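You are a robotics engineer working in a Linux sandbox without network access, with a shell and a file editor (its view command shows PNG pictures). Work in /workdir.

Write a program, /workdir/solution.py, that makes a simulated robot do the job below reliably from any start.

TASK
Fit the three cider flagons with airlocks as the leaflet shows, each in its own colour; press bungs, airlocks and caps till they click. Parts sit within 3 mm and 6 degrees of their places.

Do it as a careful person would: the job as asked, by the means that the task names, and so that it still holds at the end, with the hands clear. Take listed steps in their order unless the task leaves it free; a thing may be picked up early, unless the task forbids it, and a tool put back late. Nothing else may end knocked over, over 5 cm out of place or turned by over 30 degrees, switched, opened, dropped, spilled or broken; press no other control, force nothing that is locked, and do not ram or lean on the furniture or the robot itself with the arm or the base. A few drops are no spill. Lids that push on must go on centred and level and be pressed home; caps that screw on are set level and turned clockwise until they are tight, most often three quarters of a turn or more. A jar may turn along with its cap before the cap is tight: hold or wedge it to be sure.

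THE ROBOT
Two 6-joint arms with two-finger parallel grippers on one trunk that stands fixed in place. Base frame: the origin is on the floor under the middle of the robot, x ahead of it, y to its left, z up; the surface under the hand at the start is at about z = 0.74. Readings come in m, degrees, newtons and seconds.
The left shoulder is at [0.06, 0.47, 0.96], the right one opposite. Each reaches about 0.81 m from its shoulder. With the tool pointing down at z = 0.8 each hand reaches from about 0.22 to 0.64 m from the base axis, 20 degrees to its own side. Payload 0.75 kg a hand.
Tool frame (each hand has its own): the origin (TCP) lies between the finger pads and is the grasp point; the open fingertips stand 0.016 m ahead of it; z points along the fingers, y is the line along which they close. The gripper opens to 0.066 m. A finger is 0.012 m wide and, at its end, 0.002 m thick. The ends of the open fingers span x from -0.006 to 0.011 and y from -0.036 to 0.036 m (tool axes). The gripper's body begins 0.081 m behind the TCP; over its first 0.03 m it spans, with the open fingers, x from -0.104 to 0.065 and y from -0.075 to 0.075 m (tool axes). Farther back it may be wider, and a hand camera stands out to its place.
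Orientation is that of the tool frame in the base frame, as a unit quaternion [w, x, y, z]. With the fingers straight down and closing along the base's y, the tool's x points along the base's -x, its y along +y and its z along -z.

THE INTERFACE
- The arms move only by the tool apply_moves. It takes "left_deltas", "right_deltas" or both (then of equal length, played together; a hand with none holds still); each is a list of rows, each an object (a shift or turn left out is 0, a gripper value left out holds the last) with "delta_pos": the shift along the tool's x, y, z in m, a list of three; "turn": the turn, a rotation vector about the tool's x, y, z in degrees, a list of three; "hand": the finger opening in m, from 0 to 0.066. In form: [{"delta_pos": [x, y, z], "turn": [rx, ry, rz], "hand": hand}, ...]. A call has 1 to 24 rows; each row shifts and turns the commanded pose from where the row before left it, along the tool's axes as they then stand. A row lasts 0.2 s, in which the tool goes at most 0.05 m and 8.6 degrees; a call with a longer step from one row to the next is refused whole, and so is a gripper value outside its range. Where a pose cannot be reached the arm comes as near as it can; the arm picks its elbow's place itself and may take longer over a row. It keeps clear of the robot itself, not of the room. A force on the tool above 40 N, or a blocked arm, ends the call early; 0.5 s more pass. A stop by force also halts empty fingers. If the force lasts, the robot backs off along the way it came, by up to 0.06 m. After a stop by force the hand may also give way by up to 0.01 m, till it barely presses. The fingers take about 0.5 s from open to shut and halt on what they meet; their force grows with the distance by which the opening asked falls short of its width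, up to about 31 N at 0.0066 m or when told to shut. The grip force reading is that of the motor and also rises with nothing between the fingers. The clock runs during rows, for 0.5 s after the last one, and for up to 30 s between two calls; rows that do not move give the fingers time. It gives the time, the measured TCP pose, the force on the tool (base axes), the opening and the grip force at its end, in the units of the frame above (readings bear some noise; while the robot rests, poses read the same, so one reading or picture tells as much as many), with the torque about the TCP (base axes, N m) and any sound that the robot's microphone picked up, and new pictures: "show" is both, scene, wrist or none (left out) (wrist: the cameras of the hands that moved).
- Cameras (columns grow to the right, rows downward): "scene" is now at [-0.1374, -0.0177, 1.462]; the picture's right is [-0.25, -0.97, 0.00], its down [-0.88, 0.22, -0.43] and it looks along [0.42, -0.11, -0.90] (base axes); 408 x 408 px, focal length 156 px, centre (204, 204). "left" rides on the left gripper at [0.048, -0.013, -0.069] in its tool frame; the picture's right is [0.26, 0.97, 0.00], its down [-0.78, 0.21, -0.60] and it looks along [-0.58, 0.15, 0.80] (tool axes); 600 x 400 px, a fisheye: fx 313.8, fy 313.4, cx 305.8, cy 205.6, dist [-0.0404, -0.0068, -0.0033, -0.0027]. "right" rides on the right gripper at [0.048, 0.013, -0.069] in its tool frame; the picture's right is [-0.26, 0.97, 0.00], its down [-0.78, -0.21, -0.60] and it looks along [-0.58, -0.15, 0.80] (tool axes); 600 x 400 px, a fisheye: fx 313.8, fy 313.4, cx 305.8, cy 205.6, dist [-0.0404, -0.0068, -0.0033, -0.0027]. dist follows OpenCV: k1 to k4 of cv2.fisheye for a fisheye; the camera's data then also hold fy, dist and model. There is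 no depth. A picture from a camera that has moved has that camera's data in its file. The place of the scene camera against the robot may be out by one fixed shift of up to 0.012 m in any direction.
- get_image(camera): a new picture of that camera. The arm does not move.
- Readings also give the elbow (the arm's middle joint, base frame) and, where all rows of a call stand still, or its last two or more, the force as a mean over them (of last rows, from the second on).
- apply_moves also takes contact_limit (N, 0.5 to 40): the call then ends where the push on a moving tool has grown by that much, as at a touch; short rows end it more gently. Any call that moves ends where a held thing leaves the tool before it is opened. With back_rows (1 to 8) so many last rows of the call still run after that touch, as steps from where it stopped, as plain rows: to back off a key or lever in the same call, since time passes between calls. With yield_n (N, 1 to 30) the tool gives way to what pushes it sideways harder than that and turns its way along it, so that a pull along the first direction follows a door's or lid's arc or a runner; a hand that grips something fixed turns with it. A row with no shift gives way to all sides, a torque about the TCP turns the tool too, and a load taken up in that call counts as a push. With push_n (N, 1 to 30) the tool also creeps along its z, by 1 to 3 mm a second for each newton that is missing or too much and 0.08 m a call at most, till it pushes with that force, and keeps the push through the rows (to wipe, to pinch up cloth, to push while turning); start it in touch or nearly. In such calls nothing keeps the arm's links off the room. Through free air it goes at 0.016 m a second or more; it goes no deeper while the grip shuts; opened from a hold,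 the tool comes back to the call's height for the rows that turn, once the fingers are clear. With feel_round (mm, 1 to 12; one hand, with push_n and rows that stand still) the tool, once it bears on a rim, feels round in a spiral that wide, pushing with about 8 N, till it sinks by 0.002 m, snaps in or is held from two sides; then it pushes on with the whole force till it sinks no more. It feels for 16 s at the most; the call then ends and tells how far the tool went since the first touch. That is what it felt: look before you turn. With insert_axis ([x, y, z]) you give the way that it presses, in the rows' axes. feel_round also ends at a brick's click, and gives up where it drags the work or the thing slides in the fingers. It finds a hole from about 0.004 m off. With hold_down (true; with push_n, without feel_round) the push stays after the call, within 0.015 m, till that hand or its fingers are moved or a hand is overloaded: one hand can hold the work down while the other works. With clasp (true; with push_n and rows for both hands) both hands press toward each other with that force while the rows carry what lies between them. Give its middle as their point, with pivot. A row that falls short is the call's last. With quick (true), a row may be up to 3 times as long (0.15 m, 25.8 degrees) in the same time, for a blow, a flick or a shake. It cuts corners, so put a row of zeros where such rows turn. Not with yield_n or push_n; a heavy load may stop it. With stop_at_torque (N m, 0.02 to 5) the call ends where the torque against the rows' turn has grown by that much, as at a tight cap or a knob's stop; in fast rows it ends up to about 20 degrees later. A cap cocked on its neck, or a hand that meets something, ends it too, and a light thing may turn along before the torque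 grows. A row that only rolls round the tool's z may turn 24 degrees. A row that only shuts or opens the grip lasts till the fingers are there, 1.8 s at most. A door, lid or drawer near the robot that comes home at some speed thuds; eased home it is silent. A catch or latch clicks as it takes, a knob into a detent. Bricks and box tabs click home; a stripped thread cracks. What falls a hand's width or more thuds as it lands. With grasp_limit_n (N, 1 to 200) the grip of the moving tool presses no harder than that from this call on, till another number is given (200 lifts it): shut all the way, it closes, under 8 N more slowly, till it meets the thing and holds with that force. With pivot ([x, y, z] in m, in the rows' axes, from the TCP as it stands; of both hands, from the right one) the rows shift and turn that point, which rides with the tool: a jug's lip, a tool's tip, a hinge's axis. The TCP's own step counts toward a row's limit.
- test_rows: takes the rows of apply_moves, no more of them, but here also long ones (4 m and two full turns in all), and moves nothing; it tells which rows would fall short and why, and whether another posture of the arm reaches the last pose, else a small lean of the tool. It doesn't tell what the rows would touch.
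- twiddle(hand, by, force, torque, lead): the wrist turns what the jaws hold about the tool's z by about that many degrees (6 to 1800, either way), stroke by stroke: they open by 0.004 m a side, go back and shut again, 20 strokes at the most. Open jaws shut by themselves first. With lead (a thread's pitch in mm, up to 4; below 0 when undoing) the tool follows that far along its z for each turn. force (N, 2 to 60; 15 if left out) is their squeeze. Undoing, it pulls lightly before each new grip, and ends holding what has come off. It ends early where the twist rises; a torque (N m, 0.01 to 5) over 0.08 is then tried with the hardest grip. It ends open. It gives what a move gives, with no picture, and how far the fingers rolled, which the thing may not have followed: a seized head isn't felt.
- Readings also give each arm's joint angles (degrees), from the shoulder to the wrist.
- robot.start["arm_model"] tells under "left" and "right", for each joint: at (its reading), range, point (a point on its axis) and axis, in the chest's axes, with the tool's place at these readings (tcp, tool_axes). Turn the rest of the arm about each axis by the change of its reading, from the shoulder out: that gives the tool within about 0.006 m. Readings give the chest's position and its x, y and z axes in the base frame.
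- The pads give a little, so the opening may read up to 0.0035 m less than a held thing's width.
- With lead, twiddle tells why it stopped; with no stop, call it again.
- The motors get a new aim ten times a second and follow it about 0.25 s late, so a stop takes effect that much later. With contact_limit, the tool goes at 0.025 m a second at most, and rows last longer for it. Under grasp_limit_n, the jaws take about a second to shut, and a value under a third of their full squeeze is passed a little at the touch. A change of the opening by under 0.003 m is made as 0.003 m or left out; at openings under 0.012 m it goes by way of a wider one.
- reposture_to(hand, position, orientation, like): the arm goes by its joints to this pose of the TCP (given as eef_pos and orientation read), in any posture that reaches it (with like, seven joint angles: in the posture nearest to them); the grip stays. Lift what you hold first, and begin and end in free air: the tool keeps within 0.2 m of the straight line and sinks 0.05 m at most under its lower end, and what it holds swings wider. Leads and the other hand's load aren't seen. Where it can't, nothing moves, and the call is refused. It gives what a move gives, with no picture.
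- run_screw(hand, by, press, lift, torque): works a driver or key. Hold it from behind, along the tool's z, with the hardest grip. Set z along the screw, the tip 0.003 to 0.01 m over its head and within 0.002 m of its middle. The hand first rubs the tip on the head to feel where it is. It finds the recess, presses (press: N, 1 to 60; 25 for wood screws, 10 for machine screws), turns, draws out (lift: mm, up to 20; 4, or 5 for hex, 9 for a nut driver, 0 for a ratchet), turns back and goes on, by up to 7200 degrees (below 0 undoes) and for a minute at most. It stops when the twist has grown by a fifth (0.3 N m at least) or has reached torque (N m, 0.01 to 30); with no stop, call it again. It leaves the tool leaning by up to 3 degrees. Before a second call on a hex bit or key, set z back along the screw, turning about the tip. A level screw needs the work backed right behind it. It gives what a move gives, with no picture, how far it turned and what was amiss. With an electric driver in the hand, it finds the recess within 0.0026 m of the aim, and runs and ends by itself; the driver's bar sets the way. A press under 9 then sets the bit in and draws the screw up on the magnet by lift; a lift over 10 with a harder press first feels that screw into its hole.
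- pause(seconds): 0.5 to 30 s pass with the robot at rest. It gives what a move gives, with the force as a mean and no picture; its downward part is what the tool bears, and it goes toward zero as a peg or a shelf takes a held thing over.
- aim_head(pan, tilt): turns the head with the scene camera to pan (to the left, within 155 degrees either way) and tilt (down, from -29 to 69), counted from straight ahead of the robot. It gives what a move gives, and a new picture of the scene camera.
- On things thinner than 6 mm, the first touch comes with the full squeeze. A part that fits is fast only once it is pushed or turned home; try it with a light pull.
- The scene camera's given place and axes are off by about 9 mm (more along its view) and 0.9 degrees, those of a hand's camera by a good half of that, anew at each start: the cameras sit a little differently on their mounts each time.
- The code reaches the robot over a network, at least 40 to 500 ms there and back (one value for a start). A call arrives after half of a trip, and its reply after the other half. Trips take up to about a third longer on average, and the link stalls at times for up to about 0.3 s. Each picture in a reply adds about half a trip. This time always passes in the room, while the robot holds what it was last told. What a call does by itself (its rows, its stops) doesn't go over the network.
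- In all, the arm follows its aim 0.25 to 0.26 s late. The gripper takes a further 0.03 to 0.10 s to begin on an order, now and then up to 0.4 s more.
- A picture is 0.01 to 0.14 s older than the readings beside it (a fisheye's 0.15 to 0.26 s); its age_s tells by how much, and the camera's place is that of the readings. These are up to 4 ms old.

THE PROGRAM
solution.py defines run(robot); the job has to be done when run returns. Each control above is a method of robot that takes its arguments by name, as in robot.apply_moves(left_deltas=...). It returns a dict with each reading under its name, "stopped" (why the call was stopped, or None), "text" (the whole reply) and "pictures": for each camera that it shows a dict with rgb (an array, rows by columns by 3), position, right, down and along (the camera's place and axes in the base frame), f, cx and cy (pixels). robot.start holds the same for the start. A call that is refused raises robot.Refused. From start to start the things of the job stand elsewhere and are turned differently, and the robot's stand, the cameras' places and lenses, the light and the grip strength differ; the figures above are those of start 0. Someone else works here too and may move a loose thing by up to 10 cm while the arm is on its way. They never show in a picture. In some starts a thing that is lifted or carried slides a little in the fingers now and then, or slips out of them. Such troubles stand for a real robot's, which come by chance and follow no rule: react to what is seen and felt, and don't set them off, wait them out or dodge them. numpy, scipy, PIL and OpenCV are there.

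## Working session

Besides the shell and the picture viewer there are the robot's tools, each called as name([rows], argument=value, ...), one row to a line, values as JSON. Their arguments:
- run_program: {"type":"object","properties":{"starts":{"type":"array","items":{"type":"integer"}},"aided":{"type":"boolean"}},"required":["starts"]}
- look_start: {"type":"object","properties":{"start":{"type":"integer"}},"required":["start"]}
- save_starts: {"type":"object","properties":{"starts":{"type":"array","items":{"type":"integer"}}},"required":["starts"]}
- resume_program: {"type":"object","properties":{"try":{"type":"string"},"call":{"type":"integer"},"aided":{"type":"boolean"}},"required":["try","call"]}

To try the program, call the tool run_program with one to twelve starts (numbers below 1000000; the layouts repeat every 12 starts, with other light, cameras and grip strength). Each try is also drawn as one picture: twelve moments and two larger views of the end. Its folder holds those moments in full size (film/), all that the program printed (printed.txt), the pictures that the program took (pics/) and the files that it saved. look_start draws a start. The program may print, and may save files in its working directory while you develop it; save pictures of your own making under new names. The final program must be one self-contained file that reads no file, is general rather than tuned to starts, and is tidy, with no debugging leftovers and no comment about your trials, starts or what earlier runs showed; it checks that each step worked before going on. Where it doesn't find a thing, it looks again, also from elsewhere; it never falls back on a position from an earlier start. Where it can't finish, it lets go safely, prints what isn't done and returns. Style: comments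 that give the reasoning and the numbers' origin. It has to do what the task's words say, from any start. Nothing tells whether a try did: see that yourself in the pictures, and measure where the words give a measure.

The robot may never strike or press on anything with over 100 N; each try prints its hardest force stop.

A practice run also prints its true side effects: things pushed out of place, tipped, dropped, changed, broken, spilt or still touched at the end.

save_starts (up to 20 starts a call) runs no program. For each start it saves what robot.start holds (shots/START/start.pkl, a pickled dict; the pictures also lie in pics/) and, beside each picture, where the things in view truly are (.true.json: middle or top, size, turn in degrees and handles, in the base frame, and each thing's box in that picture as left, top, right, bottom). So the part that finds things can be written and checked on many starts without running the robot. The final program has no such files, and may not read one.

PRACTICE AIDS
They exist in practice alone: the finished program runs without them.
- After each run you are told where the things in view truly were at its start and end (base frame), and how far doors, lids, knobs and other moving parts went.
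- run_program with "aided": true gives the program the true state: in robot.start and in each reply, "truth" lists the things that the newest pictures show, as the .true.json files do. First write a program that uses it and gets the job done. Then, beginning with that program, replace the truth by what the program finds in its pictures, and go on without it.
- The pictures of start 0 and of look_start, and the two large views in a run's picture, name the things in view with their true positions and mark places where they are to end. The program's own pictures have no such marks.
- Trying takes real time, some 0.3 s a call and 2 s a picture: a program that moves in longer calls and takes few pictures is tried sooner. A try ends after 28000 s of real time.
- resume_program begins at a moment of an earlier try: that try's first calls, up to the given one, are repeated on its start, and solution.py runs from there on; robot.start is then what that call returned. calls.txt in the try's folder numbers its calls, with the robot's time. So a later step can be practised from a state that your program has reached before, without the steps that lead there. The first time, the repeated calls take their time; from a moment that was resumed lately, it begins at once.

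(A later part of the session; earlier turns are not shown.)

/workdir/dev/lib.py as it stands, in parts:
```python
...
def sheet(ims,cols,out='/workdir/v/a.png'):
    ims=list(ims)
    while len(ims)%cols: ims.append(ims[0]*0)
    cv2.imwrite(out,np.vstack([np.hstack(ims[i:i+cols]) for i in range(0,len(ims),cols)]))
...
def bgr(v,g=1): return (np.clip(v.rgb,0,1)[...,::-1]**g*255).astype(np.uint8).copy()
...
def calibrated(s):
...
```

```bash
cd /workdir; cat src/20_shapes.py src/30_view.py
```

```text
# ---------------------------------------------------------------- shapes
class Solid:
    """A body of revolution about z, from its outline: (radius, height) in mm, counter-clockwise.
    creases lists the corners that show as a line even where both of their faces are in view."""

    def __init__(self, outline, creases=()):
        self.corners, self.creases = np.array(outline, float) * MM, creases
        self.ends = np.roll(self.corners, -1, 0)
        self.normals = unit((self.ends - self.corners)[:, ::-1] * [1, -1])
        self.faces = np.flatnonzero(self.corners[:, 0] + self.ends[:, 0] > 0)

    def cast(self, eye, rays):
        """How far each unit ray from the eye goes till it meets the solid, and on which face."""
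        a, b = self.corners[self.faces], self.ends[self.faces]
        flat = a[:, 1] == b[:, 1]
        dz = rays[:, 2:] + 1e-12
        dd, ed, ee = (rays[:, :2] ** 2).sum(1)[:, None], rays[:, :2] @ eye[:2, None], eye[:2] @ eye[:2]
        t = (a[:, 1] - eye[2]) / dz
        rr = ee + 2 * t * ed + t * t * dd
        far = np.where(flat & (t > 0) & ((rr - a[:, 0] ** 2) * (rr - b[:, 0] ** 2) <= 0), t, np.inf)
        slope = (b[:, 0] - a[:, 0]) / (b[:, 1] - a[:, 1] + flat)
        r = a[:, 0] + slope * (eye[2] - a[:, 1])
        A, B = dd - (slope * dz) ** 2 + 1e-15, ed - r * slope * dz
        square = B * B - A * (ee - r * r)
        for sign in (-1, 1):
            t = (sign * np.sqrt(np.abs(square)) - B) / A
            z = eye[2] + t * dz
            far = np.where(~flat & (square > 0) & (t > 0) & (t < far) & ((z - a[:, 1]) * (z - b[:, 1]) <= 0), t, far)
        return far.min(1), self.faces[far.argmin(1)]

    def outline(self, eye, step):
        """Points a step apart on the lines that the eye could see: rims, creases and the flanks'
        horizons. Gives the points, their tangents, their normals and whether they bound the body."""
        away, toward = max(norm(eye[:2]), 1e-6), np.arctan2(eye[1], eye[0])
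        rows = []
        for i in np.flatnonzero(self.corners[:, 0] > 0):
            (r, z), before, after = self.corners[i], self.normals[i - 1], self.normals[i]
            count = int(np.clip(2 * np.pi * r / step, 10, 72))
            phi = (np.arange(count) + 0.5) * 2 * np.pi / count
            one, two = (n[0] * (away * np.cos(phi) - r) + n[1] * (eye[2] - z) > 0 for n in (before, after))
            rim = (one != two) & (before[0] * after[1] > before[1] * after[0])
            keep = rim | (one & two & (i in self.creases))
            rows.append(np.c_[phi, np.tile([r, z, 0, 0, 1, *unit(before + after)], (count, 1)), rim][keep])
        for a, b, n in zip(self.corners, self.ends, self.normals):
            cosine = (a[0] - n[1] * (eye[2] - a[1]) / n[0]) / away if n[0] > 0 else 1
            count = int(min(norm(b - a) / step + 0.5, 20)) * (abs(cosine) < 1)
            rows += [[[sign * np.arccos(cosine), *(a + (b - a) * (k + 0.5) / count), *unit(b - a), 0, *n, 1]]
                     for sign in (-1, 1) for k in range(count)]
        phi, r, z, out, up, around, n_out, n_up, bound = np.concatenate(rows).T
        c, s = np.cos(phi + toward), np.sin(phi + toward)
        return (np.c_[r * c, r * s, z], np.c_[out * c - around * s, out * s + around * c, up],
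                np.c_[n_out * c, n_out * s, n_up], bound > 0)


# The parts about their middles, as they stand on the flagon, and the flagon about its mouth.
# All were measured in hand-camera pictures.
SOLIDS = {
    'ring': Solid([(19.5, -6), (28, -6), (28, 6), (19.5, 6)], (2, 3)),
    'bung': Solid([(4.7, -13), (10, -13), (11.5, -11), (11.5, 1), (18, 1), (18, 13), (6, 13), (4.7, 11.5)], (5,)),
    'airlock': Solid([(0, -35), (3.7, -35), (4.7, -34), (4.7, -17), (8.2, -17), (8.2, -12), (17, -4), (17, 1),
                      (5, 1), (5, 31), (0, 31)], (7, 9)),
    'chamber': Solid([(15.5, 1), (17, 1), (17, 35), (15.5, 35)], (2,)),
    'bell': Solid([(0, 19.5), (9.3, 19.5), (9.3, -21.5), (11, -21.5), (11, 19.5), (9, 21.5), (0, 21.5)], (4,)),
    'cap': Solid([(0, 9.5), (17.5, 9.5), (17.5, -11.5), (20.3, -11.5), (20.3, 10.5), (19.3, 11.5), (0, 11.5)], (4,)),
    'flagon': Solid([(12, -45), (17, -45), (44, -100), (44, -62), (42, -53), (36, -43), (27, -35), (17.5, -29),
                     (17.5, -1), (16.5, 0), (13.5, 0), (12, -1.5)], (8,))}
COLOURS = ('red', 'green', 'purple')
MOUTH, PITCH = TABLE + 0.14, 0.11

# A piece is a solid with its paint, at a place in the axes of the rigid body that it is part of.
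# One without paint only hides others.
Piece = namedtuple('Piece', 'solid paint at')


def pieces_of(kind, colour, at=np.zeros(3)):
    return [Piece(SOLIDS[kind], colour, at)] + [Piece(SOLIDS['chamber'], 'clear', at)] * (kind == 'airlock')


# A finger as cross-sections (z, x from, x to, y from, y to) in mm of the tool frame, with y counted
# outward from the pad; taken from its outline in the hand camera.
FINGER = np.array([[16, -2.5, 7.3, 0, 1.9], [-15, -14, 13.5, 3, 15.4], [-30, -20, 18, 4.5, 22],
                   [-55, -35, 24, 7, 33], [-75, -35, 15, 0, 33]]) * MM


def section(row):
    z, x0, x1, y0, y1 = row
    return [[x, y, z] for x in (x0, x1) for y in (y0, y1)]


FINGER_PLANES = [ConvexHull(section(a) + section(b)).equations for a, b in zip(FINGER, FINGER[1:])]


# ---------------------------------------------------------------- pictures
class View:
    """A picture of a hand camera, placed by the arm's present calibration."""

    def __init__(self, arm, picture):
        self.arm, self.q, self.width = arm, arm.q, arm.read('width')
        self.f, self.centre = np.array([picture['f'], picture['fy']]), np.array([picture['cx'], picture['cy']])
        self.dist = picture['dist']
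        self.rgb = cv2.GaussianBlur(picture['rgb'].astype(np.float32) / 255, (0, 0), 0.6)
        hue, self.tint, self.light = cv2.split(cv2.cvtColor(cv2.GaussianBlur(self.rgb, (0, 0), 0.6), cv2.COLOR_RGB2HSV))
        lit = ramp(self.light * self.tint, 0.025, 0.05)
        # Per paint: its hue, the half widths of full and of no trust, and the least saturation.
        bands = {'red': (-2, 11, 17, 0.25), 'green': (125, 25, 40, 0.17), 'purple': (277, 22, 35, 0.17),
                 'brown': (27, 12, 20, 0.22)}
        self.paint = {name: ramp(np.abs(wrap(hue - mid)), none, full) * ramp(self.tint, pale, pale + 0.15) * lit
                      for name, (mid, full, none, pale) in bands.items()}
        self.place()

    def place(self, q=None):
        self.tcp, self.tool = self.arm.pose(self.q if q is None else q)
        self.eye, self.axes = self.tcp + self.tool @ self.arm.lens, self.tool @ self.arm.lens_axes

    def bend(self, theta):
        return theta * np.polyval(list(self.dist[::-1]) + [1], theta * theta)

    def project(self, points):
        X = (points - self.eye) @ self.axes
        r = norm(X[..., :2]) + 1e-12
        return self.centre + self.f * X[..., :2] * (self.bend(np.minimum(np.arctan2(r, X[..., 2]), 1.35)) / r)[..., None]

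    def rays(self, uv):
        x = (uv - self.centre) / self.f
        theta = r = norm(x) + 1e-12
        for _ in range(6):
            theta = np.minimum(theta * r / self.bend(theta), 1.35)
        return np.concatenate([x * (np.sin(theta) / r)[..., None], np.cos(theta)[..., None]], -1) @ self.axes.T

    def on_level(self, uv, z):
        ray = self.rays(uv)
        return self.eye + ray * ((z - self.eye[2]) / np.minimum(ray[..., 2], -0.05))[..., None]

    @staticmethod
    def sample(image, uv):
        """The image at a two-dimensional array of pixel positions."""
        return cv2.remap(image, uv.astype(np.float32), None, cv2.INTER_LINEAR, borderMode=cv2.BORDER_REPLICATE)

    def inside(self, uv, border=4):
        """The fisheye's image circle ends at about 0.96 focal lengths."""
        size = np.array(self.light.shape[::-1])
        return ((uv > border) & (uv < size - 1 - border)).all(-1) & (norm((uv - self.centre) / self.f) < 0.96)

    def behind_fingers(self, points, pad=1.0 * MM):
        hidden = np.zeros(points.shape[:-1], bool)
        for side, planes in itertools.product((-1, 1), FINGER_PLANES):
            a, b = ((p * [1, side, 1] - [0, self.width / 2, 0]) @ planes[:, :3].T + planes[:, 3] - pad
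                    for p in (self.arm.lens, (points - self.tcp) @ self.tool))
            cut = a / np.where(a == b, 1e-12, a - b)
            enter = np.where(a > 0, np.where(b > 0, 2, cut), 0).max(-1)
            hidden |= enter < np.where((a <= 0) & (b > 0), cut, 1).min(-1)
        return hidden

    def shows(self, points, border=4):
        return self.inside(self.project(points), border) & ~self.behind_fingers(points)

    def depths(self, pieces, pos, R, rays):
        """For each piece of a rigid body, how far the rays go till they meet it."""
        return np.array([p.solid.cast((self.eye - pos) @ R - p.at, rays @ R)[0] for p in pieces])

    def outline(self, pieces, pos, R, others=()):
        """The visible outline of a rigid body: points, their pixels, the outward pixel directions,
        the piece of each, and whether its paint ends there. others are bodies that may hide it."""
        found = []
        for i, piece in enumerate(pieces):
            eye = (self.eye - pos) @ R - piece.at
            if piece.paint:
                P, T, N, bound = piece.solid.outline(eye, 2.5 * norm(eye) / self.f[0])
                found.append(np.c_[(P + piece.at) @ R.T + pos, T @ R.T, N @ R.T, bound, np.full(len(P), i)])
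        found = np.concatenate(found)
        found = found[self.shows(found[:, :3])]
        P, T, N, bound, owner = found[:, :3], found[:, 3:6], found[:, 6:9], found[:, 9] > 0, found[:, 10].astype(int)
        beside = P + 0.15 * MM * N - self.eye
        paints = np.array([str(p.paint) for p in pieces] + [str(p.paint) for body in others for p in body[0]])
        depth = np.concatenate([self.depths(*body, unit(beside)) for body in [(pieces, pos, R), *others]])
        before, clear = depth < norm(beside) - 0.3 * MM, (paints == 'clear')[:, None]
        alike = np.isfinite(depth) & (paints[:, None] == paints[owner])
        bound &= ~(before & clear).any(0) & ~alike.any(0)
        uv = self.project(P)
        across = unit(self.project(P + 1e-4 * T) - uv)[:, ::-1] * [1, -1]
        across *= np.where(((self.project(P + 1e-4 * N) - uv) * across).sum(1) < 0, -1, 1)[:, None]
        seen = ~(before & ~clear).any(0)
        return P[seen], uv[seen], across[seen], owner[seen], bound[seen]

    def edges(self, uv, across, reach, paints):
        """The distance in pixels from each point to the likeliest edge within reach, NaN for none.
        Where a paint is named, the edge has to be one at which that paint ends."""
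        steps = np.arange(-reach - 3, reach + 3.01, 0.5)
        lines = uv[:, None] + steps[:, None] * across[:, None]
        rgb = self.sample(self.rgb, lines)
        slope, steps = norm(rgb[:, 7:-5] - rgb[:, 5:-7]), steps[6:-6]
        score = np.sqrt(slope) * np.exp(-(steps / reach) ** 2)
        for name in set(paints) & set(COLOURS):
            share = self.sample(self.paint[name], lines[paints == name])
            score[paints == name] *= ramp(share[:, 2:-10] - share[:, 10:-2], 0.3, 0.8)
        peak = (slope[:, 1:-1] >= slope[:, :-2]) & (slope[:, 1:-1] >= slope[:, 2:]) & (slope[:, 1:-1] > 0.018)
        score = score[:, 1:-1] * peak
        i, j = np.arange(len(uv)), score.argmax(1) + 1
        left, top, right = slope[i, j - 1], slope[i, j], slope[i, j + 1]
        return np.where(score.max(1) > 0, steps[j] + 0.25 * (left - right) / np.minimum(left - 2 * top + right, -1e-6), np.nan)


Fit = namedtuple('Fit', 'pos R spread quality count')


def doubt(shift, turn, axes=np.eye(3)):
    """Covariance of a pose from its spreads along (mm) and about (degrees) the given axes."""
    both = np.kron(np.eye(2), axes)
    return both @ np.diag(np.r_[np.ones(3) * shift * MM, np.ones(3) * np.radians(turn)] ** 2) @ both.T


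def fit(view, pieces, pos, R, prior, reaches=(10, 6, 4, 2, 2), others=()):
    """Move a rigid body till its outline lies on the picture's edges. quality is the share of the
    outline that found an edge within a pixel; a clear piece's faint lines don't count toward it."""
    start, trust = (pos, R), np.linalg.inv(prior)
    for reach in reaches:
        P, uv, across, owner, bound = view.outline(pieces, pos, R, others)
        if len(P) < 12:
            return Fit(*start, prior, 0.0, 0)
        paints = np.array([str(p.paint) for p in pieces])[owner]
        off = view.edges(uv, across, reach, np.where(bound, paints, ''))
        G = np.stack([((view.project(P + 1e-4 * e) - uv) * across).sum(1) / 1e-4 for e in np.eye(3)], 1)
        J = np.c_[G, np.cross(P - pos, G)]
        weight, off = np.isfinite(off) * np.where(bound & (paints != 'clear'), 2.0, 1.0), np.nan_to_num(off)
        home, step = np.r_[start[0] - pos, turn_of(start[1] @ R.T)], np.zeros(6)
        for scale in (reach, reach / 2, max(reach / 4, 0.5)):
            w = weight / (1 + ((off - J @ step) / scale) ** 2) ** 2
            spread = np.linalg.inv(J.T @ (J * w[:, None]) + trust)
            step = spread @ (J.T @ (w * off) + trust @ home)
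        pos, R = pos + step[:3], turn_by(step[3:]) @ R
    good, counts = (weight > 0) & (np.abs(off - J @ step) < 1), paints != 'clear'
    return Fit(pos, R, spread, good[counts].sum() / max(counts.sum(), 12), int(good.sum()))


# Straight edges of a finger that its camera sees (mm; y outward from the pad), with the stretch of
# each that is free of corners. The first two face the gap and show only from within it.
FINGER_EDGES = [((-2.5, 0, 16), (-19.1, 4.5, -30), 0.08, 1.0, 24), ((7.3, 0, 16), (-2.5, 0, 16), 0.25, 0.8, 5),
                ((13.5, 15.4, -15), (7.3, 1.9, 16), 0.0, 0.88, 20)]


def locate_camera(arm, views):
    """Where the camera truly sits on the hand, from the dark fingers at more than one opening."""
    given, given_axes = arm.lens, arm.lens_axes

    def pixels(view, x, points):
        arm.lens, arm.lens_axes = given + x[:3], turn_by(x[3:]) @ given_axes
        view.place()
        return view.project(points @ view.tool.T + view.tcp)

    def lines(x, margin):
        for view, side in itertools.product(views, (-1, 1)):
            unseen = side * (given[1] + x[1]) > view.width / 2 - margin
            for a, b, low, high, count in FINGER_EDGES[2 * unseen:]:
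                points = (a + np.linspace(low, high, count)[:, None] * np.subtract(b, a)) * MM
                points = (points + [0, view.width / 2, 0]) * [1, side, 1]
                uv = pixels(view, x, points)
                yield view, points, uv, -side * unit(np.gradient(uv, axis=0))[:, ::-1] * [1, -1]

    # First try every shift out to four times the stated error, for the one with the most contrast.
    shifts = np.array(list(itertools.product(np.arange(-18, 19, 2) * MM, repeat=3)))
    x, contrast = np.zeros(6), 0
    for view, points, _, across in lines(x, 10 * MM):
        uv = pixels(view, x, points - shifts[:, None])
        contrast += (view.sample(view.light, uv + 6 * across) - view.sample(view.light, uv - 6 * across)).sum(1)
    x[:3] = shifts[contrast.argmax()]
    trust = np.linalg.inv(doubt(5, 0.35))
    for reach in (10, 8, 6, 4, 3, 2):
        J, misses = [], []
        for view, points, uv, across in lines(x, 4 * MM):
            off = view.edges(uv, across, reach, np.full(len(uv), ''))
            beside = uv + across * (np.nan_to_num(off) + np.array([[2], [-2]]))[..., None]
            outer, inner = view.sample(view.light, beside)
            ok = np.isfinite(off) & view.inside(uv) & (outer > inner + 0.06)
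            J.append(np.stack([((pixels(view, x + 1e-5 * e, points) - uv) * across).sum(1)[ok] for e in np.eye(6)], 1) / 1e-5)
            misses.append(off[ok])
        J, misses = np.concatenate(J), np.concatenate(misses)
        w = 0.3 / (1 + (3 * misses / reach) ** 2)
        x = x + np.linalg.solve(J.T @ (J * w[:, None]) + trust, J.T @ (w * misses) - trust @ x)
    for view in views:
        pixels(view, x, np.zeros(3))
    return np.mean(np.abs(misses) < 1)
```

```bash
cd /workdir; cat src/40_find.py
```

```text
# ---------------------------------------------------------------- finding things
# The tilts of its axis (degrees from upright) at which a part can rest; the first is the usual one.
RESTS = {'ring': (0, 90), 'bung': (0, 180, 90, 60), 'airlock': (90, 180), 'bell': (0, 180, 90), 'cap': (0, 180, 90)}
Sighting = namedtuple('Sighting', 'kind colour pos axis score view')


def corners_of(kind):
    return np.concatenate([p.solid.corners for p in pieces_of(kind, None)])


def underside(kind, axis):
    """How far a part reaches below its middle."""
    return (corners_of(kind) @ [norm(axis[:2]), -axis[2]]).max()


def whiteness(view):
    """How much brighter than the table round it each colourless pixel is, from 0 to 1."""
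    light = cv2.resize(view.light, None, fx=0.25, fy=0.25, interpolation=cv2.INTER_AREA)
    grey = np.float32((cv2.resize(view.tint, light.shape[::-1]) < 0.3) & (light > 0.5 * np.median(light[:35])))
    size = int(np.clip(0.1 * view.f[0] / 4 / (view.eye[2] - TABLE), 15, 61)) | 1
    filler = cv2.GaussianBlur(light * grey, (0, 0), size / 3) / (cv2.GaussianBlur(grey, (0, 0), size / 3) + 1e-6)
    table = cv2.medianBlur(np.uint8(255 * np.where(grey > 0, light, filler)), size)
    table = cv2.resize(np.float32(table) / 255, view.light.shape[::-1])
    return ramp(view.light / (table + 0.02), 1.05, 1.17) * ramp(view.tint, 0.3, 0.2)


class Patch:
    """The piece of a picture round one blob, against which guesses at what it is are scored."""

    def __init__(self, view, colour, blob, share, others):
        self.view, self.colour, self.others = view, colour, others
        rows, columns = np.nonzero(blob)
        self.middle = np.array([columns.mean(), rows.mean()])
        half = 0.05 * view.f[0] / norm(view.on_level(self.middle, TABLE + 0.015) - view.eye)
        uv = self.middle + np.stack(np.meshgrid(*[np.linspace(-half, half, 44)] * 2), -1)
        near = cv2.dilate(np.uint8(blob), np.ones((5, 5)))
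        shade = view.sample(share * near * np.minimum(view.light / np.percentile(view.light[blob], 75), 1), uv)
        rays = view.rays(uv).reshape(-1, 3)
        ends = view.on_level(uv, TABLE + 0.03).reshape(-1, 3)
        free = view.shows(ends, 1)
        for body in others:
            free &= view.depths(*body, rays).min(0) > norm(ends - view.eye)
        self.uv, self.rays, self.shade = uv.reshape(-1, 2)[free], rays[free], shade.ravel()[free]

    def drawn(self, pieces, pos, R):
        """The body's shade by light from above, with its hollows dark; NaN behind clear plastic."""
        solid, eye, rays = pieces[0].solid, (self.view.eye - pos) @ R, self.rays @ R
        far, face = solid.cast(eye, rays)
        hit = np.isfinite(far)
        out, up = solid.normals[face].T
        rise = out * (unit((eye + rays * np.where(hit, far, 0)[:, None])[:, :2]) @ R[2, :2]) + up * R[2, 2]
        hollow = (out < -0.5) | ((up < -0.5) & (solid.corners[face, 1] > 5 * MM))
        shade = hit * np.where(hollow, 0.45, 0.7 + 0.3 * rise)
        for piece in pieces[1:]:
            shade[piece.solid.cast(eye, rays)[0] < far] = np.nan
        return shade

    def likeness(self, shade):
        return np.nansum(np.minimum(shade, self.shade)) / (np.nansum(np.maximum(shade, self.shade)) + 1e-6)

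    def guess(self, kind, axis):
        """The part at rest with this axis, shifted till it covers the blob."""
        pieces, R, z = pieces_of(kind, self.colour), frame_of(axis), TABLE + underside(kind, axis)
        aim = self.middle
        for _ in range(2):
            shade = np.nan_to_num(self.drawn(pieces, self.view.on_level(aim, z), R))
            if shade.sum() > 0 and self.shade.sum() > 0:
                aim = aim + self.shade @ self.uv / self.shade.sum() - shade @ self.uv / shade.sum()
        pos = self.view.on_level(aim, z)
        return self.likeness(self.drawn(pieces, pos, R)), kind, pos, R

    def identify(self, kinds, any_rest, slack):
        """The best reading of the blob. slack is how far out the camera's place may be, in mm."""
        best = Sighting(None, None, None, None, 0.0, self.view)
        for kind in kinds:
            for tilt in RESTS[kind][:None if any_rest else 1]:
                lying = tilt % 180 != 0
                guesses = [self.guess(kind, spin(2, yaw) @ spin(1, tilt) @ UP) for yaw in range(0, 360, 30 if lying else 360)]
                for like, _, pos, R in sorted(guesses, key=lambda g: -g[0])[:2]:
                    if like > 0.25:
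                        pieces = pieces_of(kind, self.colour)
                        prior = doubt([10 + slack, 10 + slack, slack], [slack / 2, slack / 2, 15 if lying else 1])
                        reach = 2 + 0.005 * self.view.f[0] / norm(pos - self.view.eye)
                        found = fit(self.view, pieces, pos, R, prior, (reach, reach * 0.7, 3, 2), self.others)
                        score = self.likeness(self.drawn(pieces, found.pos, found.R)) * (0.5 + found.quality / 2)
                        if found.count > 15 and score > best.score:
                            best = Sighting(kind, self.colour, found.pos, found.R[:, 2], score, self.view)
        return best


def scan(view, wanted, where, others=(), any_rest=False, slack=2.0):
    """Sightings of parts on the table. wanted maps each colour to the kinds that are looked for;
    where tells for a place on the table whether to look there."""
    found = []
    for colour, kinds in wanted.items():
        share = whiteness(view) if colour == 'white' else view.paint[colour]
        mask = cv2.morphologyEx(np.uint8(share > 0.5), cv2.MORPH_OPEN, np.ones((3, 3)))
        count, labels, boxes, middles = cv2.connectedComponentsWithStats(mask)
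        for i in range(1, count):
            pos = view.on_level(middles[i], TABLE + 0.015)
            area = boxes[i, cv2.CC_STAT_AREA] * (norm(pos - view.eye) / view.f[0] / MM) ** 2
            if 150 < area < 3200 and norm(pos - view.eye) < 0.65 and view.inside(middles[i]) and where(pos):
                found.append(Patch(view, colour, labels == i, share, others).identify(kinds, any_rest, slack))
    return [s for s in found if s.score > 0.45]


def clusters(sightings):
    """Sightings grouped by what and where they are, the best borne out first."""
    groups = []
    for s in sorted(sightings, key=lambda s: -s.score):
        group = next((g for g in groups if g[0][:2] == s[:2] and norm(g[0].pos - s.pos) < 0.02), None)
        groups.append([s]) if group is None else group.append(s)
    return sorted(groups, key=lambda g: -sum((s.score - 0.4) ** 2 for s in g))


class Bearings:
    """Self-calibration. The joints' zeros and the arms' stands are chosen so that all pictures agree
    on where each landmark is, and put it at its known height. Lengths of the residuals are in units
    of what is left unexplained: about 1 mm and 0.2 degrees across the view, 2 % along it."""
    SPREAD = np.r_[np.radians([1, 1, 1, 3, 3, 3]), [8 * MM] * 3, [0.005] * 3]

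    def __init__(self, arms):
        self.arms, self.marks, self.seen = arms, {}, []

    def add(self, view, name, pos, z):
        self.marks.setdefault(name, np.r_[pos[:2], z])
        self.seen.append((view.arm, view.q, name, (pos - view.eye) @ view.axes))

    def solve(self, scales=(2,), anchor=0.01):
        names, arms = list(self.marks), self.arms
        marks = np.array([self.marks[n] for n in names])
        owner, index = (np.array(c) for c in zip(*[(arms.index(s[0]), names.index(s[2])) for s in self.seen]))
        joints, seen = np.array([s[1] for s in self.seen]), np.array([s[3] for s in self.seen])
        ray, far = unit(seen), norm(seen)[:, None]

        def residuals(errors, marks):
            r = np.zeros(seen.shape)
            for k, arm in enumerate(arms):
                arm.error = errors[k]
                tcp, R = arm.pose(joints[owner == k])
                r[owner == k] = (np.einsum('ni,nij->nj', marks[index[owner == k]] - tcp, R) - arm.lens) @ arm.lens_axes
            along = ((r - seen) * ray).sum(1)[:, None] * ray
            return (r - seen - along) / (MM + 0.0035 * far) + along / (MM + 0.02 * far)

        errors, home = np.array([a.error for a in arms]), marks.copy()
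        trust = np.r_[np.tile(self.SPREAD, 2), np.full(2 * len(names), anchor)] ** -2
        for scale in scales:
            r = residuals(errors, marks)
            J = np.zeros((len(r), 3, len(trust)))
            for i, e in enumerate(np.eye(12)):
                J[np.arange(len(r)), :, 12 * owner + i] = (residuals(errors + 1e-6 * e, marks) - r) / 1e-6
            for i, e in enumerate(np.eye(3)[:2]):
                J[np.arange(len(r)), :, 24 + 2 * index + i] = (residuals(errors, marks + 1e-6 * e) - r) / 1e-6
            J, w = J.reshape(r.size, -1), np.repeat(1 / (1 + (norm(r) / scale) ** 2), 3)
            state = np.r_[errors.ravel(), (marks - home)[:, :2].ravel()]
            step = -np.linalg.solve(J.T @ (J * w[:, None]) + np.diag(trust), J.T @ (w * r.ravel()) + trust * state)
            errors = errors + step[:24].reshape(2, 12)
            marks[:, :2] += step[24:].reshape(-1, 2)
        self.marks = dict(zip(names, marks))
        return np.median(norm(residuals(errors, marks)))


class Grid:
    """Cells on the table, as far as the arms can reach."""

    def __init__(self, cell):
        self.cell, self.corner = cell, np.array([0.0, -1.05])
        self.xy = self.corner + np.stack(np.mgrid[0:1.1:cell, 0:2.1:cell], -1)

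    def index(self, points):
        i = np.clip(np.rint((points[..., :2] - self.corner) / self.cell).astype(int), 0, np.array(self.xy.shape[:2]) - 1)
        return i[..., 0], i[..., 1]

    def gather(self, views, z, image):
        """The mean, over the views that show it, of each cell's value at height z in image(view)."""
        points = np.dstack([self.xy, np.full(self.xy.shape[:2], z)])
        total, count = 0.0, 0.0
        for view in views:
            uv = view.project(points)
            coarse = np.stack(np.meshgrid(*[np.arange(0.0, n, 4) for n in view.light.shape[::-1]]), -1)
            open_ = np.float32(view.shows(view.eye + 0.3 * view.rays(coarse), 1))
            weight = (view.sample(open_, uv / 4) > 0.99) * view.inside(uv) * ramp(norm(points - view.eye), 0.7, 0.45)
            total, count = total + weight * view.sample(np.float32(image(view)), uv), count + weight
        return np.float32(total / (count + 0.3))

    def match(self, image, pattern, size, yaws):
        """The place and yaw at which pattern(x, y) fits the image best, and its score."""
        offsets = np.stack(np.mgrid[-size:size + 1e-6:self.cell, -size:size + 1e-6:self.cell], -1)
        best = (-np.inf,)
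        for yaw in yaws:
            kernel = pattern(*np.moveaxis(offsets @ spin(2, yaw)[:2, :2], -1, 0)) * 1.0
            kernel = np.where(kernel > 0, kernel / kernel[kernel > 0].sum(), kernel / max(-kernel[kernel < 0].sum(), 1))
            score = cv2.filter2D(image, -1, np.float32(kernel), borderType=cv2.BORDER_CONSTANT)
            i = np.unravel_index(score.argmax(), score.shape)
            best = max(best, (float(score[i]), tuple(self.xy[i]), yaw))
        return np.array(best[1]), best[2], best[0]


def find_mouths(views, grid):
    """The middle mouth and the row's yaw: three dark discs in brown rims, a pitch apart."""
    def dark_in_brown(view):
        level = np.log(view.light + 0.02)
        return cv2.GaussianBlur(view.paint['brown'], (0, 0), 3) * ramp(cv2.GaussianBlur(level, (0, 0), 10) - level, 0.1, 0.6)

    def pattern(x, y):
        r = np.hypot(x, np.abs(np.abs(y) - PITCH / 2) - PITCH / 2)
        return (r < 0.01) * 1.0 - ((r > 0.015) & (r < 0.022))
    return grid.match(grid.gather(views, MOUTH, dark_in_brown), pattern, 0.14, range(-90, 90, 3))


def find_stand(views, grid, carrier):
    """The wooden airlock stand, 0.19 by 0.06 m, with table round it."""
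    wood = grid.gather(views, TABLE + 0.026, lambda v: v.paint['brown'])
    wood[carrier] = 0.3

    def pattern(x, y):
        out = np.maximum(np.abs(x) - 0.03, np.abs(y) - 0.095)
        return (out < 0) * 1.0 - ((out > 0.008) & (out < 0.03))
    return grid.match(wood, pattern, 0.14, range(-90, 90, 3))


def find_table(views, grid):
    """The bare table's cells, and the foot of the leaflet: a straight edge, 0.42 m long, behind
    which the ground looks warmer than the table without being wood."""
    def warmth(view):
        warm = (view.rgb[..., 0] - view.rgb[..., 2]) / (view.light + 0.05)
        return warm - np.median(warm[:150][(view.light[:150] > 0.2) & (view.tint[:150] < 0.25)])
    paper = grid.gather(views, TABLE, lambda v: ramp(warmth(v), 0.03, 0.08) * ramp(v.tint, 0.3, 0.22))
    bare = grid.gather(views, TABLE, lambda v: ramp(warmth(v), 0.08, 0.03) * ramp(v.tint, 0.35, 0.28))

    def pattern(x, y):
        return np.sign(x) * ((np.abs(x) < 0.04) & (np.abs(y) < 0.21))
    return bare, grid.match(paper, pattern, 0.22, range(-40, 41, 2)), paper
```

```bash
cd /workdir; cat dev/lib.py dev/x0.py; for f in u2 u3 u4 u5 u6 u7; do echo "--- $f"; cat dev/$f.py; done; echo ---; cat dev/base0.py | head -5; cat solution.py | tail -60
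```

```text
import glob,pickle,sys,time,os
os.environ.setdefault('OPENBLAS_NUM_THREADS','1')
for _f in sorted(glob.glob('/workdir/src/*.py')): exec(compile(open(_f).read(),_f,'exec'),globals())
np.set_printoptions(precision=2,suppress=True,linewidth=190)
cv2.setNumThreads(1)
def sheet(ims,cols,out='/workdir/v/a.png'):
    ims=list(ims)
    while len(ims)%cols: ims.append(ims[0]*0)
    cv2.imwrite(out,np.vstack([np.hstack(ims[i:i+cols]) for i in range(0,len(ims),cols)]))
class FakeLink:
    def __init__(s,state): s.state=state
def dataset(s):
    D,T=pickle.load(open(f'/workdir/dev/d{s}.pkl','rb'))
    L=FakeLink(dict(D[0]['r'],pictures={d['h']:d['pic'] for d in D[:2]})); arms={h:Arm(L,h) for h in('right','left')}; V=[]
    for d in D:
        L.state=d['r']; v=View(arms[d['h']],d['pic']); v.i=d['i']; V.append(v)
    return arms,V,T
def parts(T):
    for t in T:
        k=t['name'].split()[-1]
        if k in SOLIDS and 'carrier' not in t['name']:
            yield k,t['name'].split()[0].replace('float','white'),np.array(t['centre'])-[0,0,0 if k in('ring','bung','airlock') else -.0005],(UP if k!='airlock' else -heading(t['yaw']))
def bgr(v,g=1): return (np.clip(v.rgb,0,1)[...,::-1]**g*255).astype(np.uint8).copy()
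def crop(v,pieces,pos,R,size=.04,px=360,others=(),text='',at=None):
    at=pos if at is None else at
    u=v.project(at); w=size/norm(at-v.eye)*314; s=px/2/w
    im=cv2.warpAffine(bgr(v,.8),np.array([[s,0,px/2-s*u[0]],[0,s,px/2-s*u[1]]]),(px,px),flags=cv2.INTER_CUBIC)
    if pieces:
        P,uv,ac,ow,bd=v.outline(pieces,pos,R,others)
        if len(P):
            off=v.edges(uv,ac,2,np.where(bd,np.array([str(p.paint) for p in pieces])[ow],''))
            for q,o,b in zip(uv,off,bd): cv2.circle(im,tuple((((q-u)*s+px/2)*16).astype(int).tolist()),14,((0,255,255) if b else (255,255,0)) if abs(o)<1 else (255,0,0),-1,cv2.LINE_AA,4)
    cv2.putText(im,text,(3,14),0,.45,(255,255,255),1,cv2.LINE_AA); return im
def calibrated(s):
    arms,V,T=dataset(s); cal,th,A,B=pickle.load(open(f'/workdir/dev/cal{s}.pkl','rb'))
    for h,a in arms.items(): a.error,a.lens,a.lens_axes=cal[h]
    for v in V: v.place()
    fro=lambda p:np.r_[spin(2,-th)[:2,:2]@(np.array(p[:2])-B)+A,p[2:]]
    T=[dict(t,centre=fro(t['centre']),yaw=t['yaw']-th) for t in T]
    S=[v for a in arms.values() for v in [v for v in V if v.arm is a and v.i>0][:7]]
    return arms,V,S,T
import pickle
np.set_printoptions(precision=2, suppress=True, linewidth=200)
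LOG=open('log.txt','w')
def say(*a): print(*a,file=LOG,flush=True)
class DLink(Link):
    def __init__(s,robot): Link.__init__(s,robot); s.log=[robot.start]; s.n=0
    def call(s,name,**k):
        r=Link.call(s,name,**k); s.n+=1; r['_call']=(name,k); s.log.append(r); return r
def line(a,p,R,step=0.02):
    p0,R0=a.pose(); rv=turn_of(R0.T@R); n=int(max(norm(p-p0)/step,np.degrees(norm(rv))/6))+1
    return [a.solve(p0+(p-p0)*u,R0@turn_by(rv*u)) for u in np.arange(1,n+1)/n]
def rep(a,tag,p=None,R=None):
    r=a.link.state; P,Q=a.pose(); t=r['text']
    extra=[l[:150] for l in t.split('\n') if not l.startswith(('left_','right_','clock','chest','head','right joints','left joints','stops so'))]
    say(a.link.n,tag,'t',r['clock'],'err' if p is not None else 'at',(P-(0 if p is None else p))*1000,'' if R is None else np.degrees(turn_of(Q@R.T)).round(1),'lag',np.round(a.q-a.aim,1),'F',r.get(a.name+'_mean force',a.read('ft_force')),'w',a.read('width'),a.read('grasp_force'),*extra)
def goto(a,p,R,n=1,tag='',stride=0.04):
    p=np.array(p,float)
    for i in range(n):
        r=a.follow(line(a,p,R),stride)
        if r['stopped']: rep(a,'STOP'); raise RuntimeError('stop')
        if tag: rep(a,tag,p,R)
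        if norm(a.pose()[0]-p)<0.0006: break
def truth(a,name,near=None,pic=True):
    r=a.link.call('get_image',camera=a.name) if pic else a.link.state; ts=[t for t in r['truth'] if t['name']==name]
    if near is not None: ts.sort(key=lambda t:norm(np.array(t['centre'])-near))
    if ts: say('   truth',name,ts[0]['centre'],'tilt',ts[0]['tilt'],'yaw',ts[0]['yaw'],'in hand',(a.pose()[1].T@(np.array(ts[0]['centre'])-a.pose()[0]))*1000); return np.array(ts[0]['centre'])
    say('   not seen',name)
def press(a,F,steps=1,hold=2):
    J=a.jacobian(a.q); K=np.array([0.5,0.56,0.56,1.2,1.2,1.2])
    return a.play(a.rows([a.aim+K*(J[:3].T@np.array(F))*(i+1)/steps for i in range(steps)])+[{}]*hold)
def setup(robot):
    L=DLink(robot); a=Arm(L,'right'); b=Arm(L,'left')
    a.error=np.r_[np.radians([-0.7,0.1,0,2.2,2.2,-1.0]),0.0073,-0.0025,0.0008,0.0031,-0.005,0.0039]
    return L,a,b
def pick(a,G,R,g,name,w=0.066,h=1.04,**k):
    p=np.array(G)-R@[0.0025,0,g]
    goto(a,np.r_[a.pose()[0][:2],1.04],a.pose()[1]); a.follow([a.solve(np.r_[p[:2],h],R)]); a.grip(w)
    goto(a,p+0.06*UP,R); c=truth(a,name,np.array(G))
    if norm((c-G)[:2])>0.02: say('MOVED'); p[:2]+=(c-G)[:2]
    goto(a,p+0.03*UP,R,2); goto(a,p+0.008*UP,R,2,stride=.01); goto(a,p,R,2,'pick'); truth(a,name,np.array(G))
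    a.grip(0,**k); rep(a,'shut'); truth(a,name,np.array(G))
    goto(a,np.r_[p[:2],h],R); c=truth(a,name,a.pose()[0]); P,Q=a.pose(); return Q.T@(c-P)
def over(a,F,R,hold,name):
    p=np.array(F)-R@hold
    a.follow([a.solve(np.r_[p[:2],1.04],R)]); goto(a,p+0.03*UP,R,2); truth(a,name,p); goto(a,p+0.01*UP,R,2,stride=.01);goto(a,p,R,3,'over'); truth(a,name,p); return p
def down(a,d,n,name,near,fmax=25,look=1):
    for i in range(n):
        R=links(a.shoulder,a.aim)[3]; p=links(a.shoulder,a.aim)[2]
        r=a.play(a.rows([joints_for(a.shoulder,p-d*UP,R)])+[{}]*2); rep(a,'down')
        if look and i%look==0: truth(a,name,near)
        if r['stopped'] or r.get(a.name+'_mean force',a.read('ft_force'))[2]>fmax: break
    return r
def sink(a,p,R,depths,name,near,fmax=10):
    for d in depths:
        r=a.follow(line(a,p-d*UP,R),.01); rep(a,'sink %.0f'%(d*1000),p-d*UP,R); truth(a,name,near)
        if r['stopped'] or a.read('ft_force')[2]>fmax: break
    return r
def shove(a,name,near,step=1.5,n=12,fmax=30):
    for i in range(n):
        r=press(a,-step*UP); rep(a,'press'); truth(a,name,near,False)
        if r['stopped'] or 'heard' in r['text'] or r.get(a.name+'_mean force',a.read('ft_force'))[2]>fmax: break
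--- u2
from lib import *
M=pickle.load(open('dev/mounts.pkl','rb'));M2=pickle.load(open('dev/mounts2.pkl','rb')); ims=[]
arms,V,T=dataset(8); a=arms['right']; vs=[v for v in V if v.arm is a and v.i>0][:7]; n=a.lens_axes
for MM_ in (M,M2):
    a.lens,a.lens_axes=MM_[8,'right']; print(a.lens*1000,np.degrees(turn_of(a.lens_axes@n.T)))
    for v in vs[1:4]:
        v.place(); uv=np.stack(np.meshgrid(np.arange(600.),np.arange(400.)),-1); m=v.behind_fingers(v.eye+v.rays(uv)*.3,0)
        im=bgr(v,.7); im[cv2.Canny(np.uint8(m)*255,1,2)>0]=(0,255,255); ims.append(im)
sheet(ims,3)
--- u3
from lib import *
for s in map(int,sys.argv[1:]):
    arms,V,T=dataset(s); t0=time.time(); S=[]
    for h,a in arms.items():
        vs=[v for v in V if v.arm is a and v.i>0][:7]; locate_camera(a,vs); S+=vs
    B=Bearings(list(arms.values())); P=list(parts(T)); ok=lambda p:0.12<p[0]<0.9 and abs(p[1])<.95
    raw=[x for v in S for x in scan(v,{c:('ring','bung','cap') for c in COLOURS},ok,slack=15)]
    raw=[x for x in raw if x.score>.6]
    for x in raw: B.add(x.view,x[:2],x.pos,TABLE+underside(x.kind,UP))
    r=B.solve((30,15,8,4,2,2),1); t1=time.time()
    for v in V: v.place()
    tr={(k,c):p for k,c,p,a in P}; A=np.array([B.marks[k][:2] for k in B.marks]); Bt=np.array([tr[k][:2] for k in B.marks])
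    Ac,Bc=A-np.median(A,0),Bt-np.median(Bt,0); keep=norm(A-Bt)<.04; Ac,Bc=A-A[keep].mean(0),Bt-Bt[keep].mean(0); th=np.degrees(np.arctan2((Ac[:,0]*Bc[:,1]-Ac[:,1]*Bc[:,0])[keep].sum(),(Ac*Bc)[keep].sum()))
    to=lambda p:np.r_[spin(2,th)[:2,:2]@(p[:2]-A[keep].mean(0))+Bt[keep].mean(0),p[2:]]
    wrong=sum(norm(x.pos-tr[x[:2]])>.07 for x in raw)
    print(s,'n',len(raw),'wrong',wrong,'res %.2f'%r,'gauge',(Bt-A)[keep].mean(0)*1000,round(th,2),'marks',np.array([norm(to(a)-b) for a,b in zip(A,Bt)]).round(4)*1000,'t %.1f'%(t1-t0))
    pickle.dump(({h:(a.error,a.lens,a.lens_axes) for h,a in arms.items()},th,A[keep].mean(0),Bt[keep].mean(0)),open(f'dev/cal{s}.pkl','wb'))
--- u4
from lib import *
ims=[]
for s in map(int,sys.argv[2:]):
    arms,V,S,T=calibrated(s); t0=time.time(); tr={t['name']:t for t in T}
    G=Grid(.004); c,yaw,sc=find_mouths(S,G); t1=time.time()
    loc=(G.xy-c)@spin(2,yaw)[:2,:2]; car=(np.abs(loc)<[.075,.19]).all(-1)
    st=find_stand(S,G,car); bare,lf,paper=find_table(S,G)
    L=tr.get('leaflet'); foot=L and L['centre'][:2]-.0965*heading(L['yaw']+90)[:2]
    print(s,'carrier',(c-tr['flagon carrier']['centre'][:2])*1000,yaw,round(sc,2),'stand',(st[0]-tr['airlock stand']['centre'][:2])*1000,st[1],round(st[2],2),'leaf',lf[0],lf[1],round(lf[2],2),L and ((lf[0]-foot)*1000,round(L['yaw']+90)),'t %.1f %.1f'%(t1-t0,time.time()-t1))
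    im=(np.dstack([bare,bare*.5+paper,paper])*255).clip(0,255).astype(np.uint8); ims.append(im)
sheet(ims,3,f'v/{sys.argv[1]}.png')
--- u5
from lib import *
ims=[]
for s in map(int,sys.argv[2:]):
    arms,V,S,T=calibrated(s); t0=time.time(); tr={t['name']:t for t in T}; P=list(parts(T))
    c=tr['flagon carrier']['centre']; C=np.r_[c[:2],MOUTH]
    G=Grid(.004); bare,lf,paper=find_table(S,G); t0=time.time()
    def where(p):
        l=(p[:2]-lf[0])@spin(2,lf[1])[:2,:2]
        return .15<p[0]<c[0]+.45 and abs(p[1]-c[1])<.74 and not(l[0]>-.005 and abs(l[1])<.23) and not (np.abs(p-c)[:2]<[.06,.18]).all()
    body=([Piece(SOLIDS['flagon'],'brown',np.array([0,k*PITCH,0])) for k in(-1,0,1)],C,np.eye(3))
    raw=[x for v in S for x in scan(v,{**{c:('ring','bung','airlock','cap') for c in COLOURS},'white':('bell',)},where,[body])]
    txt=[]
    for g in clusters(raw):
        x=g[0]; k,cc,p,a=min(P,key=lambda t:norm(t[2]-x.pos)); good=(k,cc)==x[:2] and norm(p-x.pos)<.015
        sup=sum((y.score-.4)**2 for y in g)
        txt.append(('' if good else '!')+f"{x.colour[0]}{x.kind[:3]}{len(g)}:{x.score:.2f}/{sup:.2f}"+(f"({norm(p-x.pos)*1000:.0f}"+(f",{angle(a,x.axis):.0f}°)" if k=='airlock' else ')') if good else f'[{k},{norm(p-x.pos)*1000:.0f}]'))
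        if not good and x.score>.55 or good and sup<.1: ims.append(crop(x.view,pieces_of(x.kind,x.colour),x.pos,frame_of(x.axis),.05,200,text=f'{s} '+txt[-1]))
    print(s,'t %.0f'%(time.time()-t0),sum(t[0]!='!' for t in txt),' '.join(txt))
sheet(ims[:27],9,f'v/{sys.argv[1]}.png')
--- u6
from lib import *
ims={}; fl=[]
for s in (1,4,5,9,10):
    arms,V,S,T=calibrated(s); tr={t['name']:t for t in T}; P=list(parts(T))
    c=tr['flagon carrier']['centre']; C=np.r_[c[:2],MOUTH]
    row=[Piece(SOLIDS['flagon'],'brown',np.array([0,k*PITCH,0])) for k in(-1,0,1)]
    for v in V:
        if v in S or v.i==0: continue
        for k,cc,p,a in P:
            if norm(p-v.eye)<.19 and v.shows(p,40) and len(ims.setdefault(k,[]))<2 and not any(x[0]==s for x in ims[k]):
                f=fit(v,pieces_of(k,cc),p,frame_of(a),doubt(6,[1,1,10]),(14,10,6,4,2,2))
                ims[k].append((s,crop(v,pieces_of(k,cc),f.pos,f.R,.042 if k=='airlock' else .032,text=f'{s} {(f.pos-p)*1000} q{f.quality:.2f}')))
        m=min((C+x.at for x in row),key=lambda m:norm(m-v.eye))
        if norm(m-v.eye)<.16 and v.shows(m,50) and not any(x[0]==s for x in fl):
            f=fit(v,row,C,spin(2,tr['flagon carrier']['yaw']+90),doubt(5,1),(14,10,6,4,2,2))
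            fl.append((s,crop(v,row,f.pos,f.R,.07,text=f'{s} {(f.pos-C)*1000} q{f.quality:.2f}',at=m-.025*UP)))
sheet([x[1] for k in ims for x in ims[k]]+[x[1] for x in fl],5)
--- u7
from lib import *
fl=[]
for s in (0,1,2,3,5,7,9,10):
    arms,V,S,T=calibrated(s); tr={t['name']:t for t in T}
    c=tr['flagon carrier']['centre']; C=np.r_[c[:2],MOUTH]
    L=[(norm(m-v.eye),i,m) for i,v in enumerate(V) for m in [C+[0,k*PITCH,0] for k in(-1,0,1)] if v.shows(m,40) and v not in S]
    L.sort(key=lambda x:x[0]); d,i,m=L[0]; fl.append(crop(V[i],None,m-.008*UP,None,.03,440,text=f'{s} {d:.3f}'))
sheet(fl,4)
---
import numpy as np, cv2, pickle, time
from scipy.spatial.transform import Rotation as Rot
np.set_printoptions(precision=4, suppress=True, linewidth=160)
def q2R(q): return Rot.from_quat([q[1],q[2],q[3],q[0]]).as_matrix()
def R2q(R):
def truth(a,name,near=None,pic=True):
    r=a.link.call('get_image',camera=a.name) if pic else a.link.state; ts=[t for t in r['truth'] if t['name']==name]
    if near is not None: ts.sort(key=lambda t:norm(np.array(t['centre'])-near))
    if ts: say('   truth',name,ts[0]['centre'],'tilt',ts[0]['tilt'],'yaw',ts[0]['yaw'],'in hand',(a.pose()[1].T@(np.array(ts[0]['centre'])-a.pose()[0]))*1000); return np.array(ts[0]['centre'])
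    say('   not seen',name)
def press(a,F,steps=1,hold=2):
    J=a.jacobian(a.q); K=np.array([0.5,0.56,0.56,1.2,1.2,1.2])
    return a.play(a.rows([a.aim+K*(J[:3].T@np.array(F))*(i+1)/steps for i in range(steps)])+[{}]*hold)
def setup(robot):
    L=DLink(robot); a=Arm(L,'right'); b=Arm(L,'left')
    a.error=np.r_[np.radians([-0.7,0.1,0,2.2,2.2,-1.0]),0.0073,-0.0025,0.0008,0.0031,-0.005,0.0039]
    return L,a,b
def pick(a,G,R,g,name,w=0.066,h=1.04,**k):
    p=np.array(G)-R@[0.0025,0,g]
    goto(a,np.r_[a.pose()[0][:2],1.04],a.pose()[1]); a.follow([a.solve(np.r_[p[:2],h],R)]); a.grip(w)
    goto(a,p+0.06*UP,R); c=truth(a,name,np.array(G))
    if norm((c-G)[:2])>0.02: say('MOVED'); p[:2]+=(c-G)[:2]
    goto(a,p+0.03*UP,R,2); goto(a,p+0.008*UP,R,2,stride=.01); goto(a,p,R,2,'pick'); truth(a,name,np.array(G))
    a.grip(0,**k); rep(a,'shut'); truth(a,name,np.array(G))
    goto(a,np.r_[p[:2],h],R); c=truth(a,name,a.pose()[0]); P,Q=a.pose(); return Q.T@(c-P)
def over(a,F,R,hold,name):
    p=np.array(F)-R@hold
    a.follow([a.solve(np.r_[p[:2],1.04],R)]); goto(a,p+0.03*UP,R,2); truth(a,name,p); goto(a,p+0.01*UP,R,2,stride=.01);goto(a,p,R,3,'over'); truth(a,name,p); return p
def down(a,d,n,name,near,fmax=25,look=1):
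    for i in range(n):
        R=links(a.shoulder,a.aim)[3]; p=links(a.shoulder,a.aim)[2]
        r=a.play(a.rows([joints_for(a.shoulder,p-d*UP,R)])+[{}]*2); rep(a,'down')
        if look and i%look==0: truth(a,name,near)
        if r['stopped'] or r.get(a.name+'_mean force',a.read('ft_force'))[2]>fmax: break
    return r
def sink(a,p,R,depths,name,near,fmax=10):
    for d in depths:
        r=a.follow(line(a,p-d*UP,R),.01); rep(a,'sink %.0f'%(d*1000),p-d*UP,R); truth(a,name,near)
        if r['stopped'] or a.read('ft_force')[2]>fmax: break
    return r
def shove(a,name,near,step=1.5,n=12,fmax=30):
    for i in range(n):
        r=press(a,-step*UP); rep(a,'press'); truth(a,name,near,False)
        if r['stopped'] or 'heard' in r['text'] or r.get(a.name+'_mean force',a.read('ft_force'))[2]>fmax: break
def run(robot):
    L,a,b=setup(robot)
    try:
        a.reposture(a.q+np.array([0,-5,0,0,0,0]))
        M=np.array([.4,-.3,.944]); R=attitude(-25,20)
        hold=pick(a,[.516,-.701,.775],R,.010,'float bell',.045,grasp_limit_n=200)
        R=attitude(25,20); p=M+.0215*UP-R@hold
        a.follow([a.solve(p+.07*UP,R)]); goto(a,p+.03*UP,R,stride=.01); truth(a,'float bell',M)
        sink(a,p,R,[-.012,-.005,.002,.008,.014,.017],'float bell',M,9)
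        a.grip(.045); rep(a,'open'); truth(a,'float bell',M)
        goto(a,a.pose()[0]+.06*UP,R); truth(a,'float bell',M)
        R=attitude(10,20)
        hold=pick(a,[.592,-.408,.755],R,.010,'green dust cap',.062,1.04,grasp_limit_n=200)
        R=attitude(25,20); p=M+.0115*UP-R@hold
        a.follow([a.solve(p+.07*UP,R)]); goto(a,p+.04*UP,R,stride=.01); truth(a,'green dust cap',M)
        sink(a,p,R,[-.02,-.012,-.005,-.001,.002,.005,.008,.011,.014,.017],'green dust cap',M,8)
        shove(a,'green dust cap',M,1.0,20,24)
        goto(a,a.pose()[0],R); rep(a,'relax')
        a.grip(.062); rep(a,'open'); truth(a,'green dust cap',M)
        goto(a,a.pose()[0]+.06*UP,R); truth(a,'green dust cap',M);  a.play([{}])
    finally: pickle.dump(L.log,open('log.pkl','wb'))
```

View /workdir/start0/pics/000_scene.png

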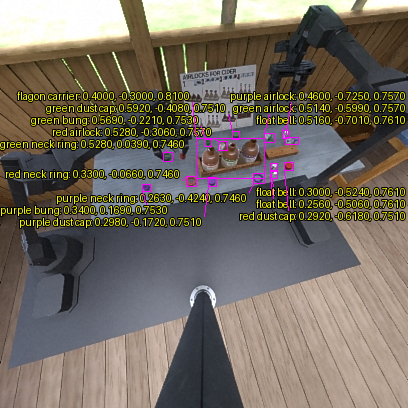

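```bash
cd /workdir; cat > dev/w1.py <<'E'
from lib import *
arms,V,S,T=calibrated(3)
sheet([bgr(v) for v in (S[1],S[3],S[4],S[5],S[8],S[12])],3)
for t in T: print(t['name'],np.array(t['centre'])*1000,t.get('size'),round(t['yaw']))
E
python dev/w1.py; ls runs/018_start0 runs/018_start0/pics | head -80
```

```text
red neck ring [433.1  331.88 746.  ] [0.056, 0.056, 0.012] -153
green neck ring [707.29 519.15 746.  ] [0.056, 0.056, 0.012] -160
float bell [ 336.99 -317.52  761.  ] [0.022, 0.022, 0.043] 166
purple neck ring [377.69 110.23 746.  ] [0.056, 0.056, 0.012] 154
float bell [ 347.18 -444.59  761.  ] [0.022, 0.022, 0.043] 147
red bung [374.67 422.25 753.  ] [0.036, 0.036, 0.026] -63
red airlock [ 655.64 -373.54  757.  ] [0.034, 0.034, 0.07] 67
red dust cap [ 649.57 -226.5   751.  ] [0.041, 0.041, 0.023] 145
green bung [543.23 352.19 753.  ] [0.036, 0.036, 0.026] 67
green dust cap [622.95  -8.33 751.  ] [0.041, 0.041, 0.023] -94
purple bung [383.41 223.2  753.  ] [0.036, 0.036, 0.026] 48
purple airlock [ 399.88 -176.92  757.  ] [0.034, 0.034, 0.07] -9
purple dust cap [406.39 -95.96 751.  ] [0.041, 0.041, 0.023] -3
airlock stand [ 498.28 -271.54  753.  ] [0.19, 0.06, 0.026] -90
flagon carrier [505.3   48.42 810.  ] [0.35, 0.116, 0.14] -90
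green airlock [ 726.72 -202.99  757.  ] [0.034, 0.034, 0.07] -58
float bell [602.72 113.81 761.  ] [0.022, 0.022, 0.043] -147
ball of twine [ 871.25 -593.91  775.  ] [0.073, 0.073, 0.07] -90
runs/018_start0:
calls.txt
film
film.png
log.pkl
log.txt
pics
printed.txt
solution.py

runs/018_start0/pics:
224_right.json
224_right.png
232_right.json
232_right.png
234_right.json
234_right.png
237_right.json
237_right.png
240_right.json
240_right.png
242_right.json
242_right.png
244_right.json
244_right.png
246_right.json
246_right.png
249_right.json
249_right.png
251_right.json
251_right.png
253_right.json
253_right.png
255_right.json
255_right.png
257_right.json
257_right.png
263_right.json
263_right.png
270_right.json
270_right.png
272_right.json
272_right.png
275_right.json
275_right.png
278_right.json
278_right.png
280_right.json
280_right.png
282_right.json
282_right.png
284_right.json
284_right.png
286_right.json
286_right.png
288_right.json
288_right.png
290_right.json
290_right.png
293_right.json
293_right.png
295_right.json
295_right.png
302_right.json
302_right.png
304_right.json
304_right.png
```

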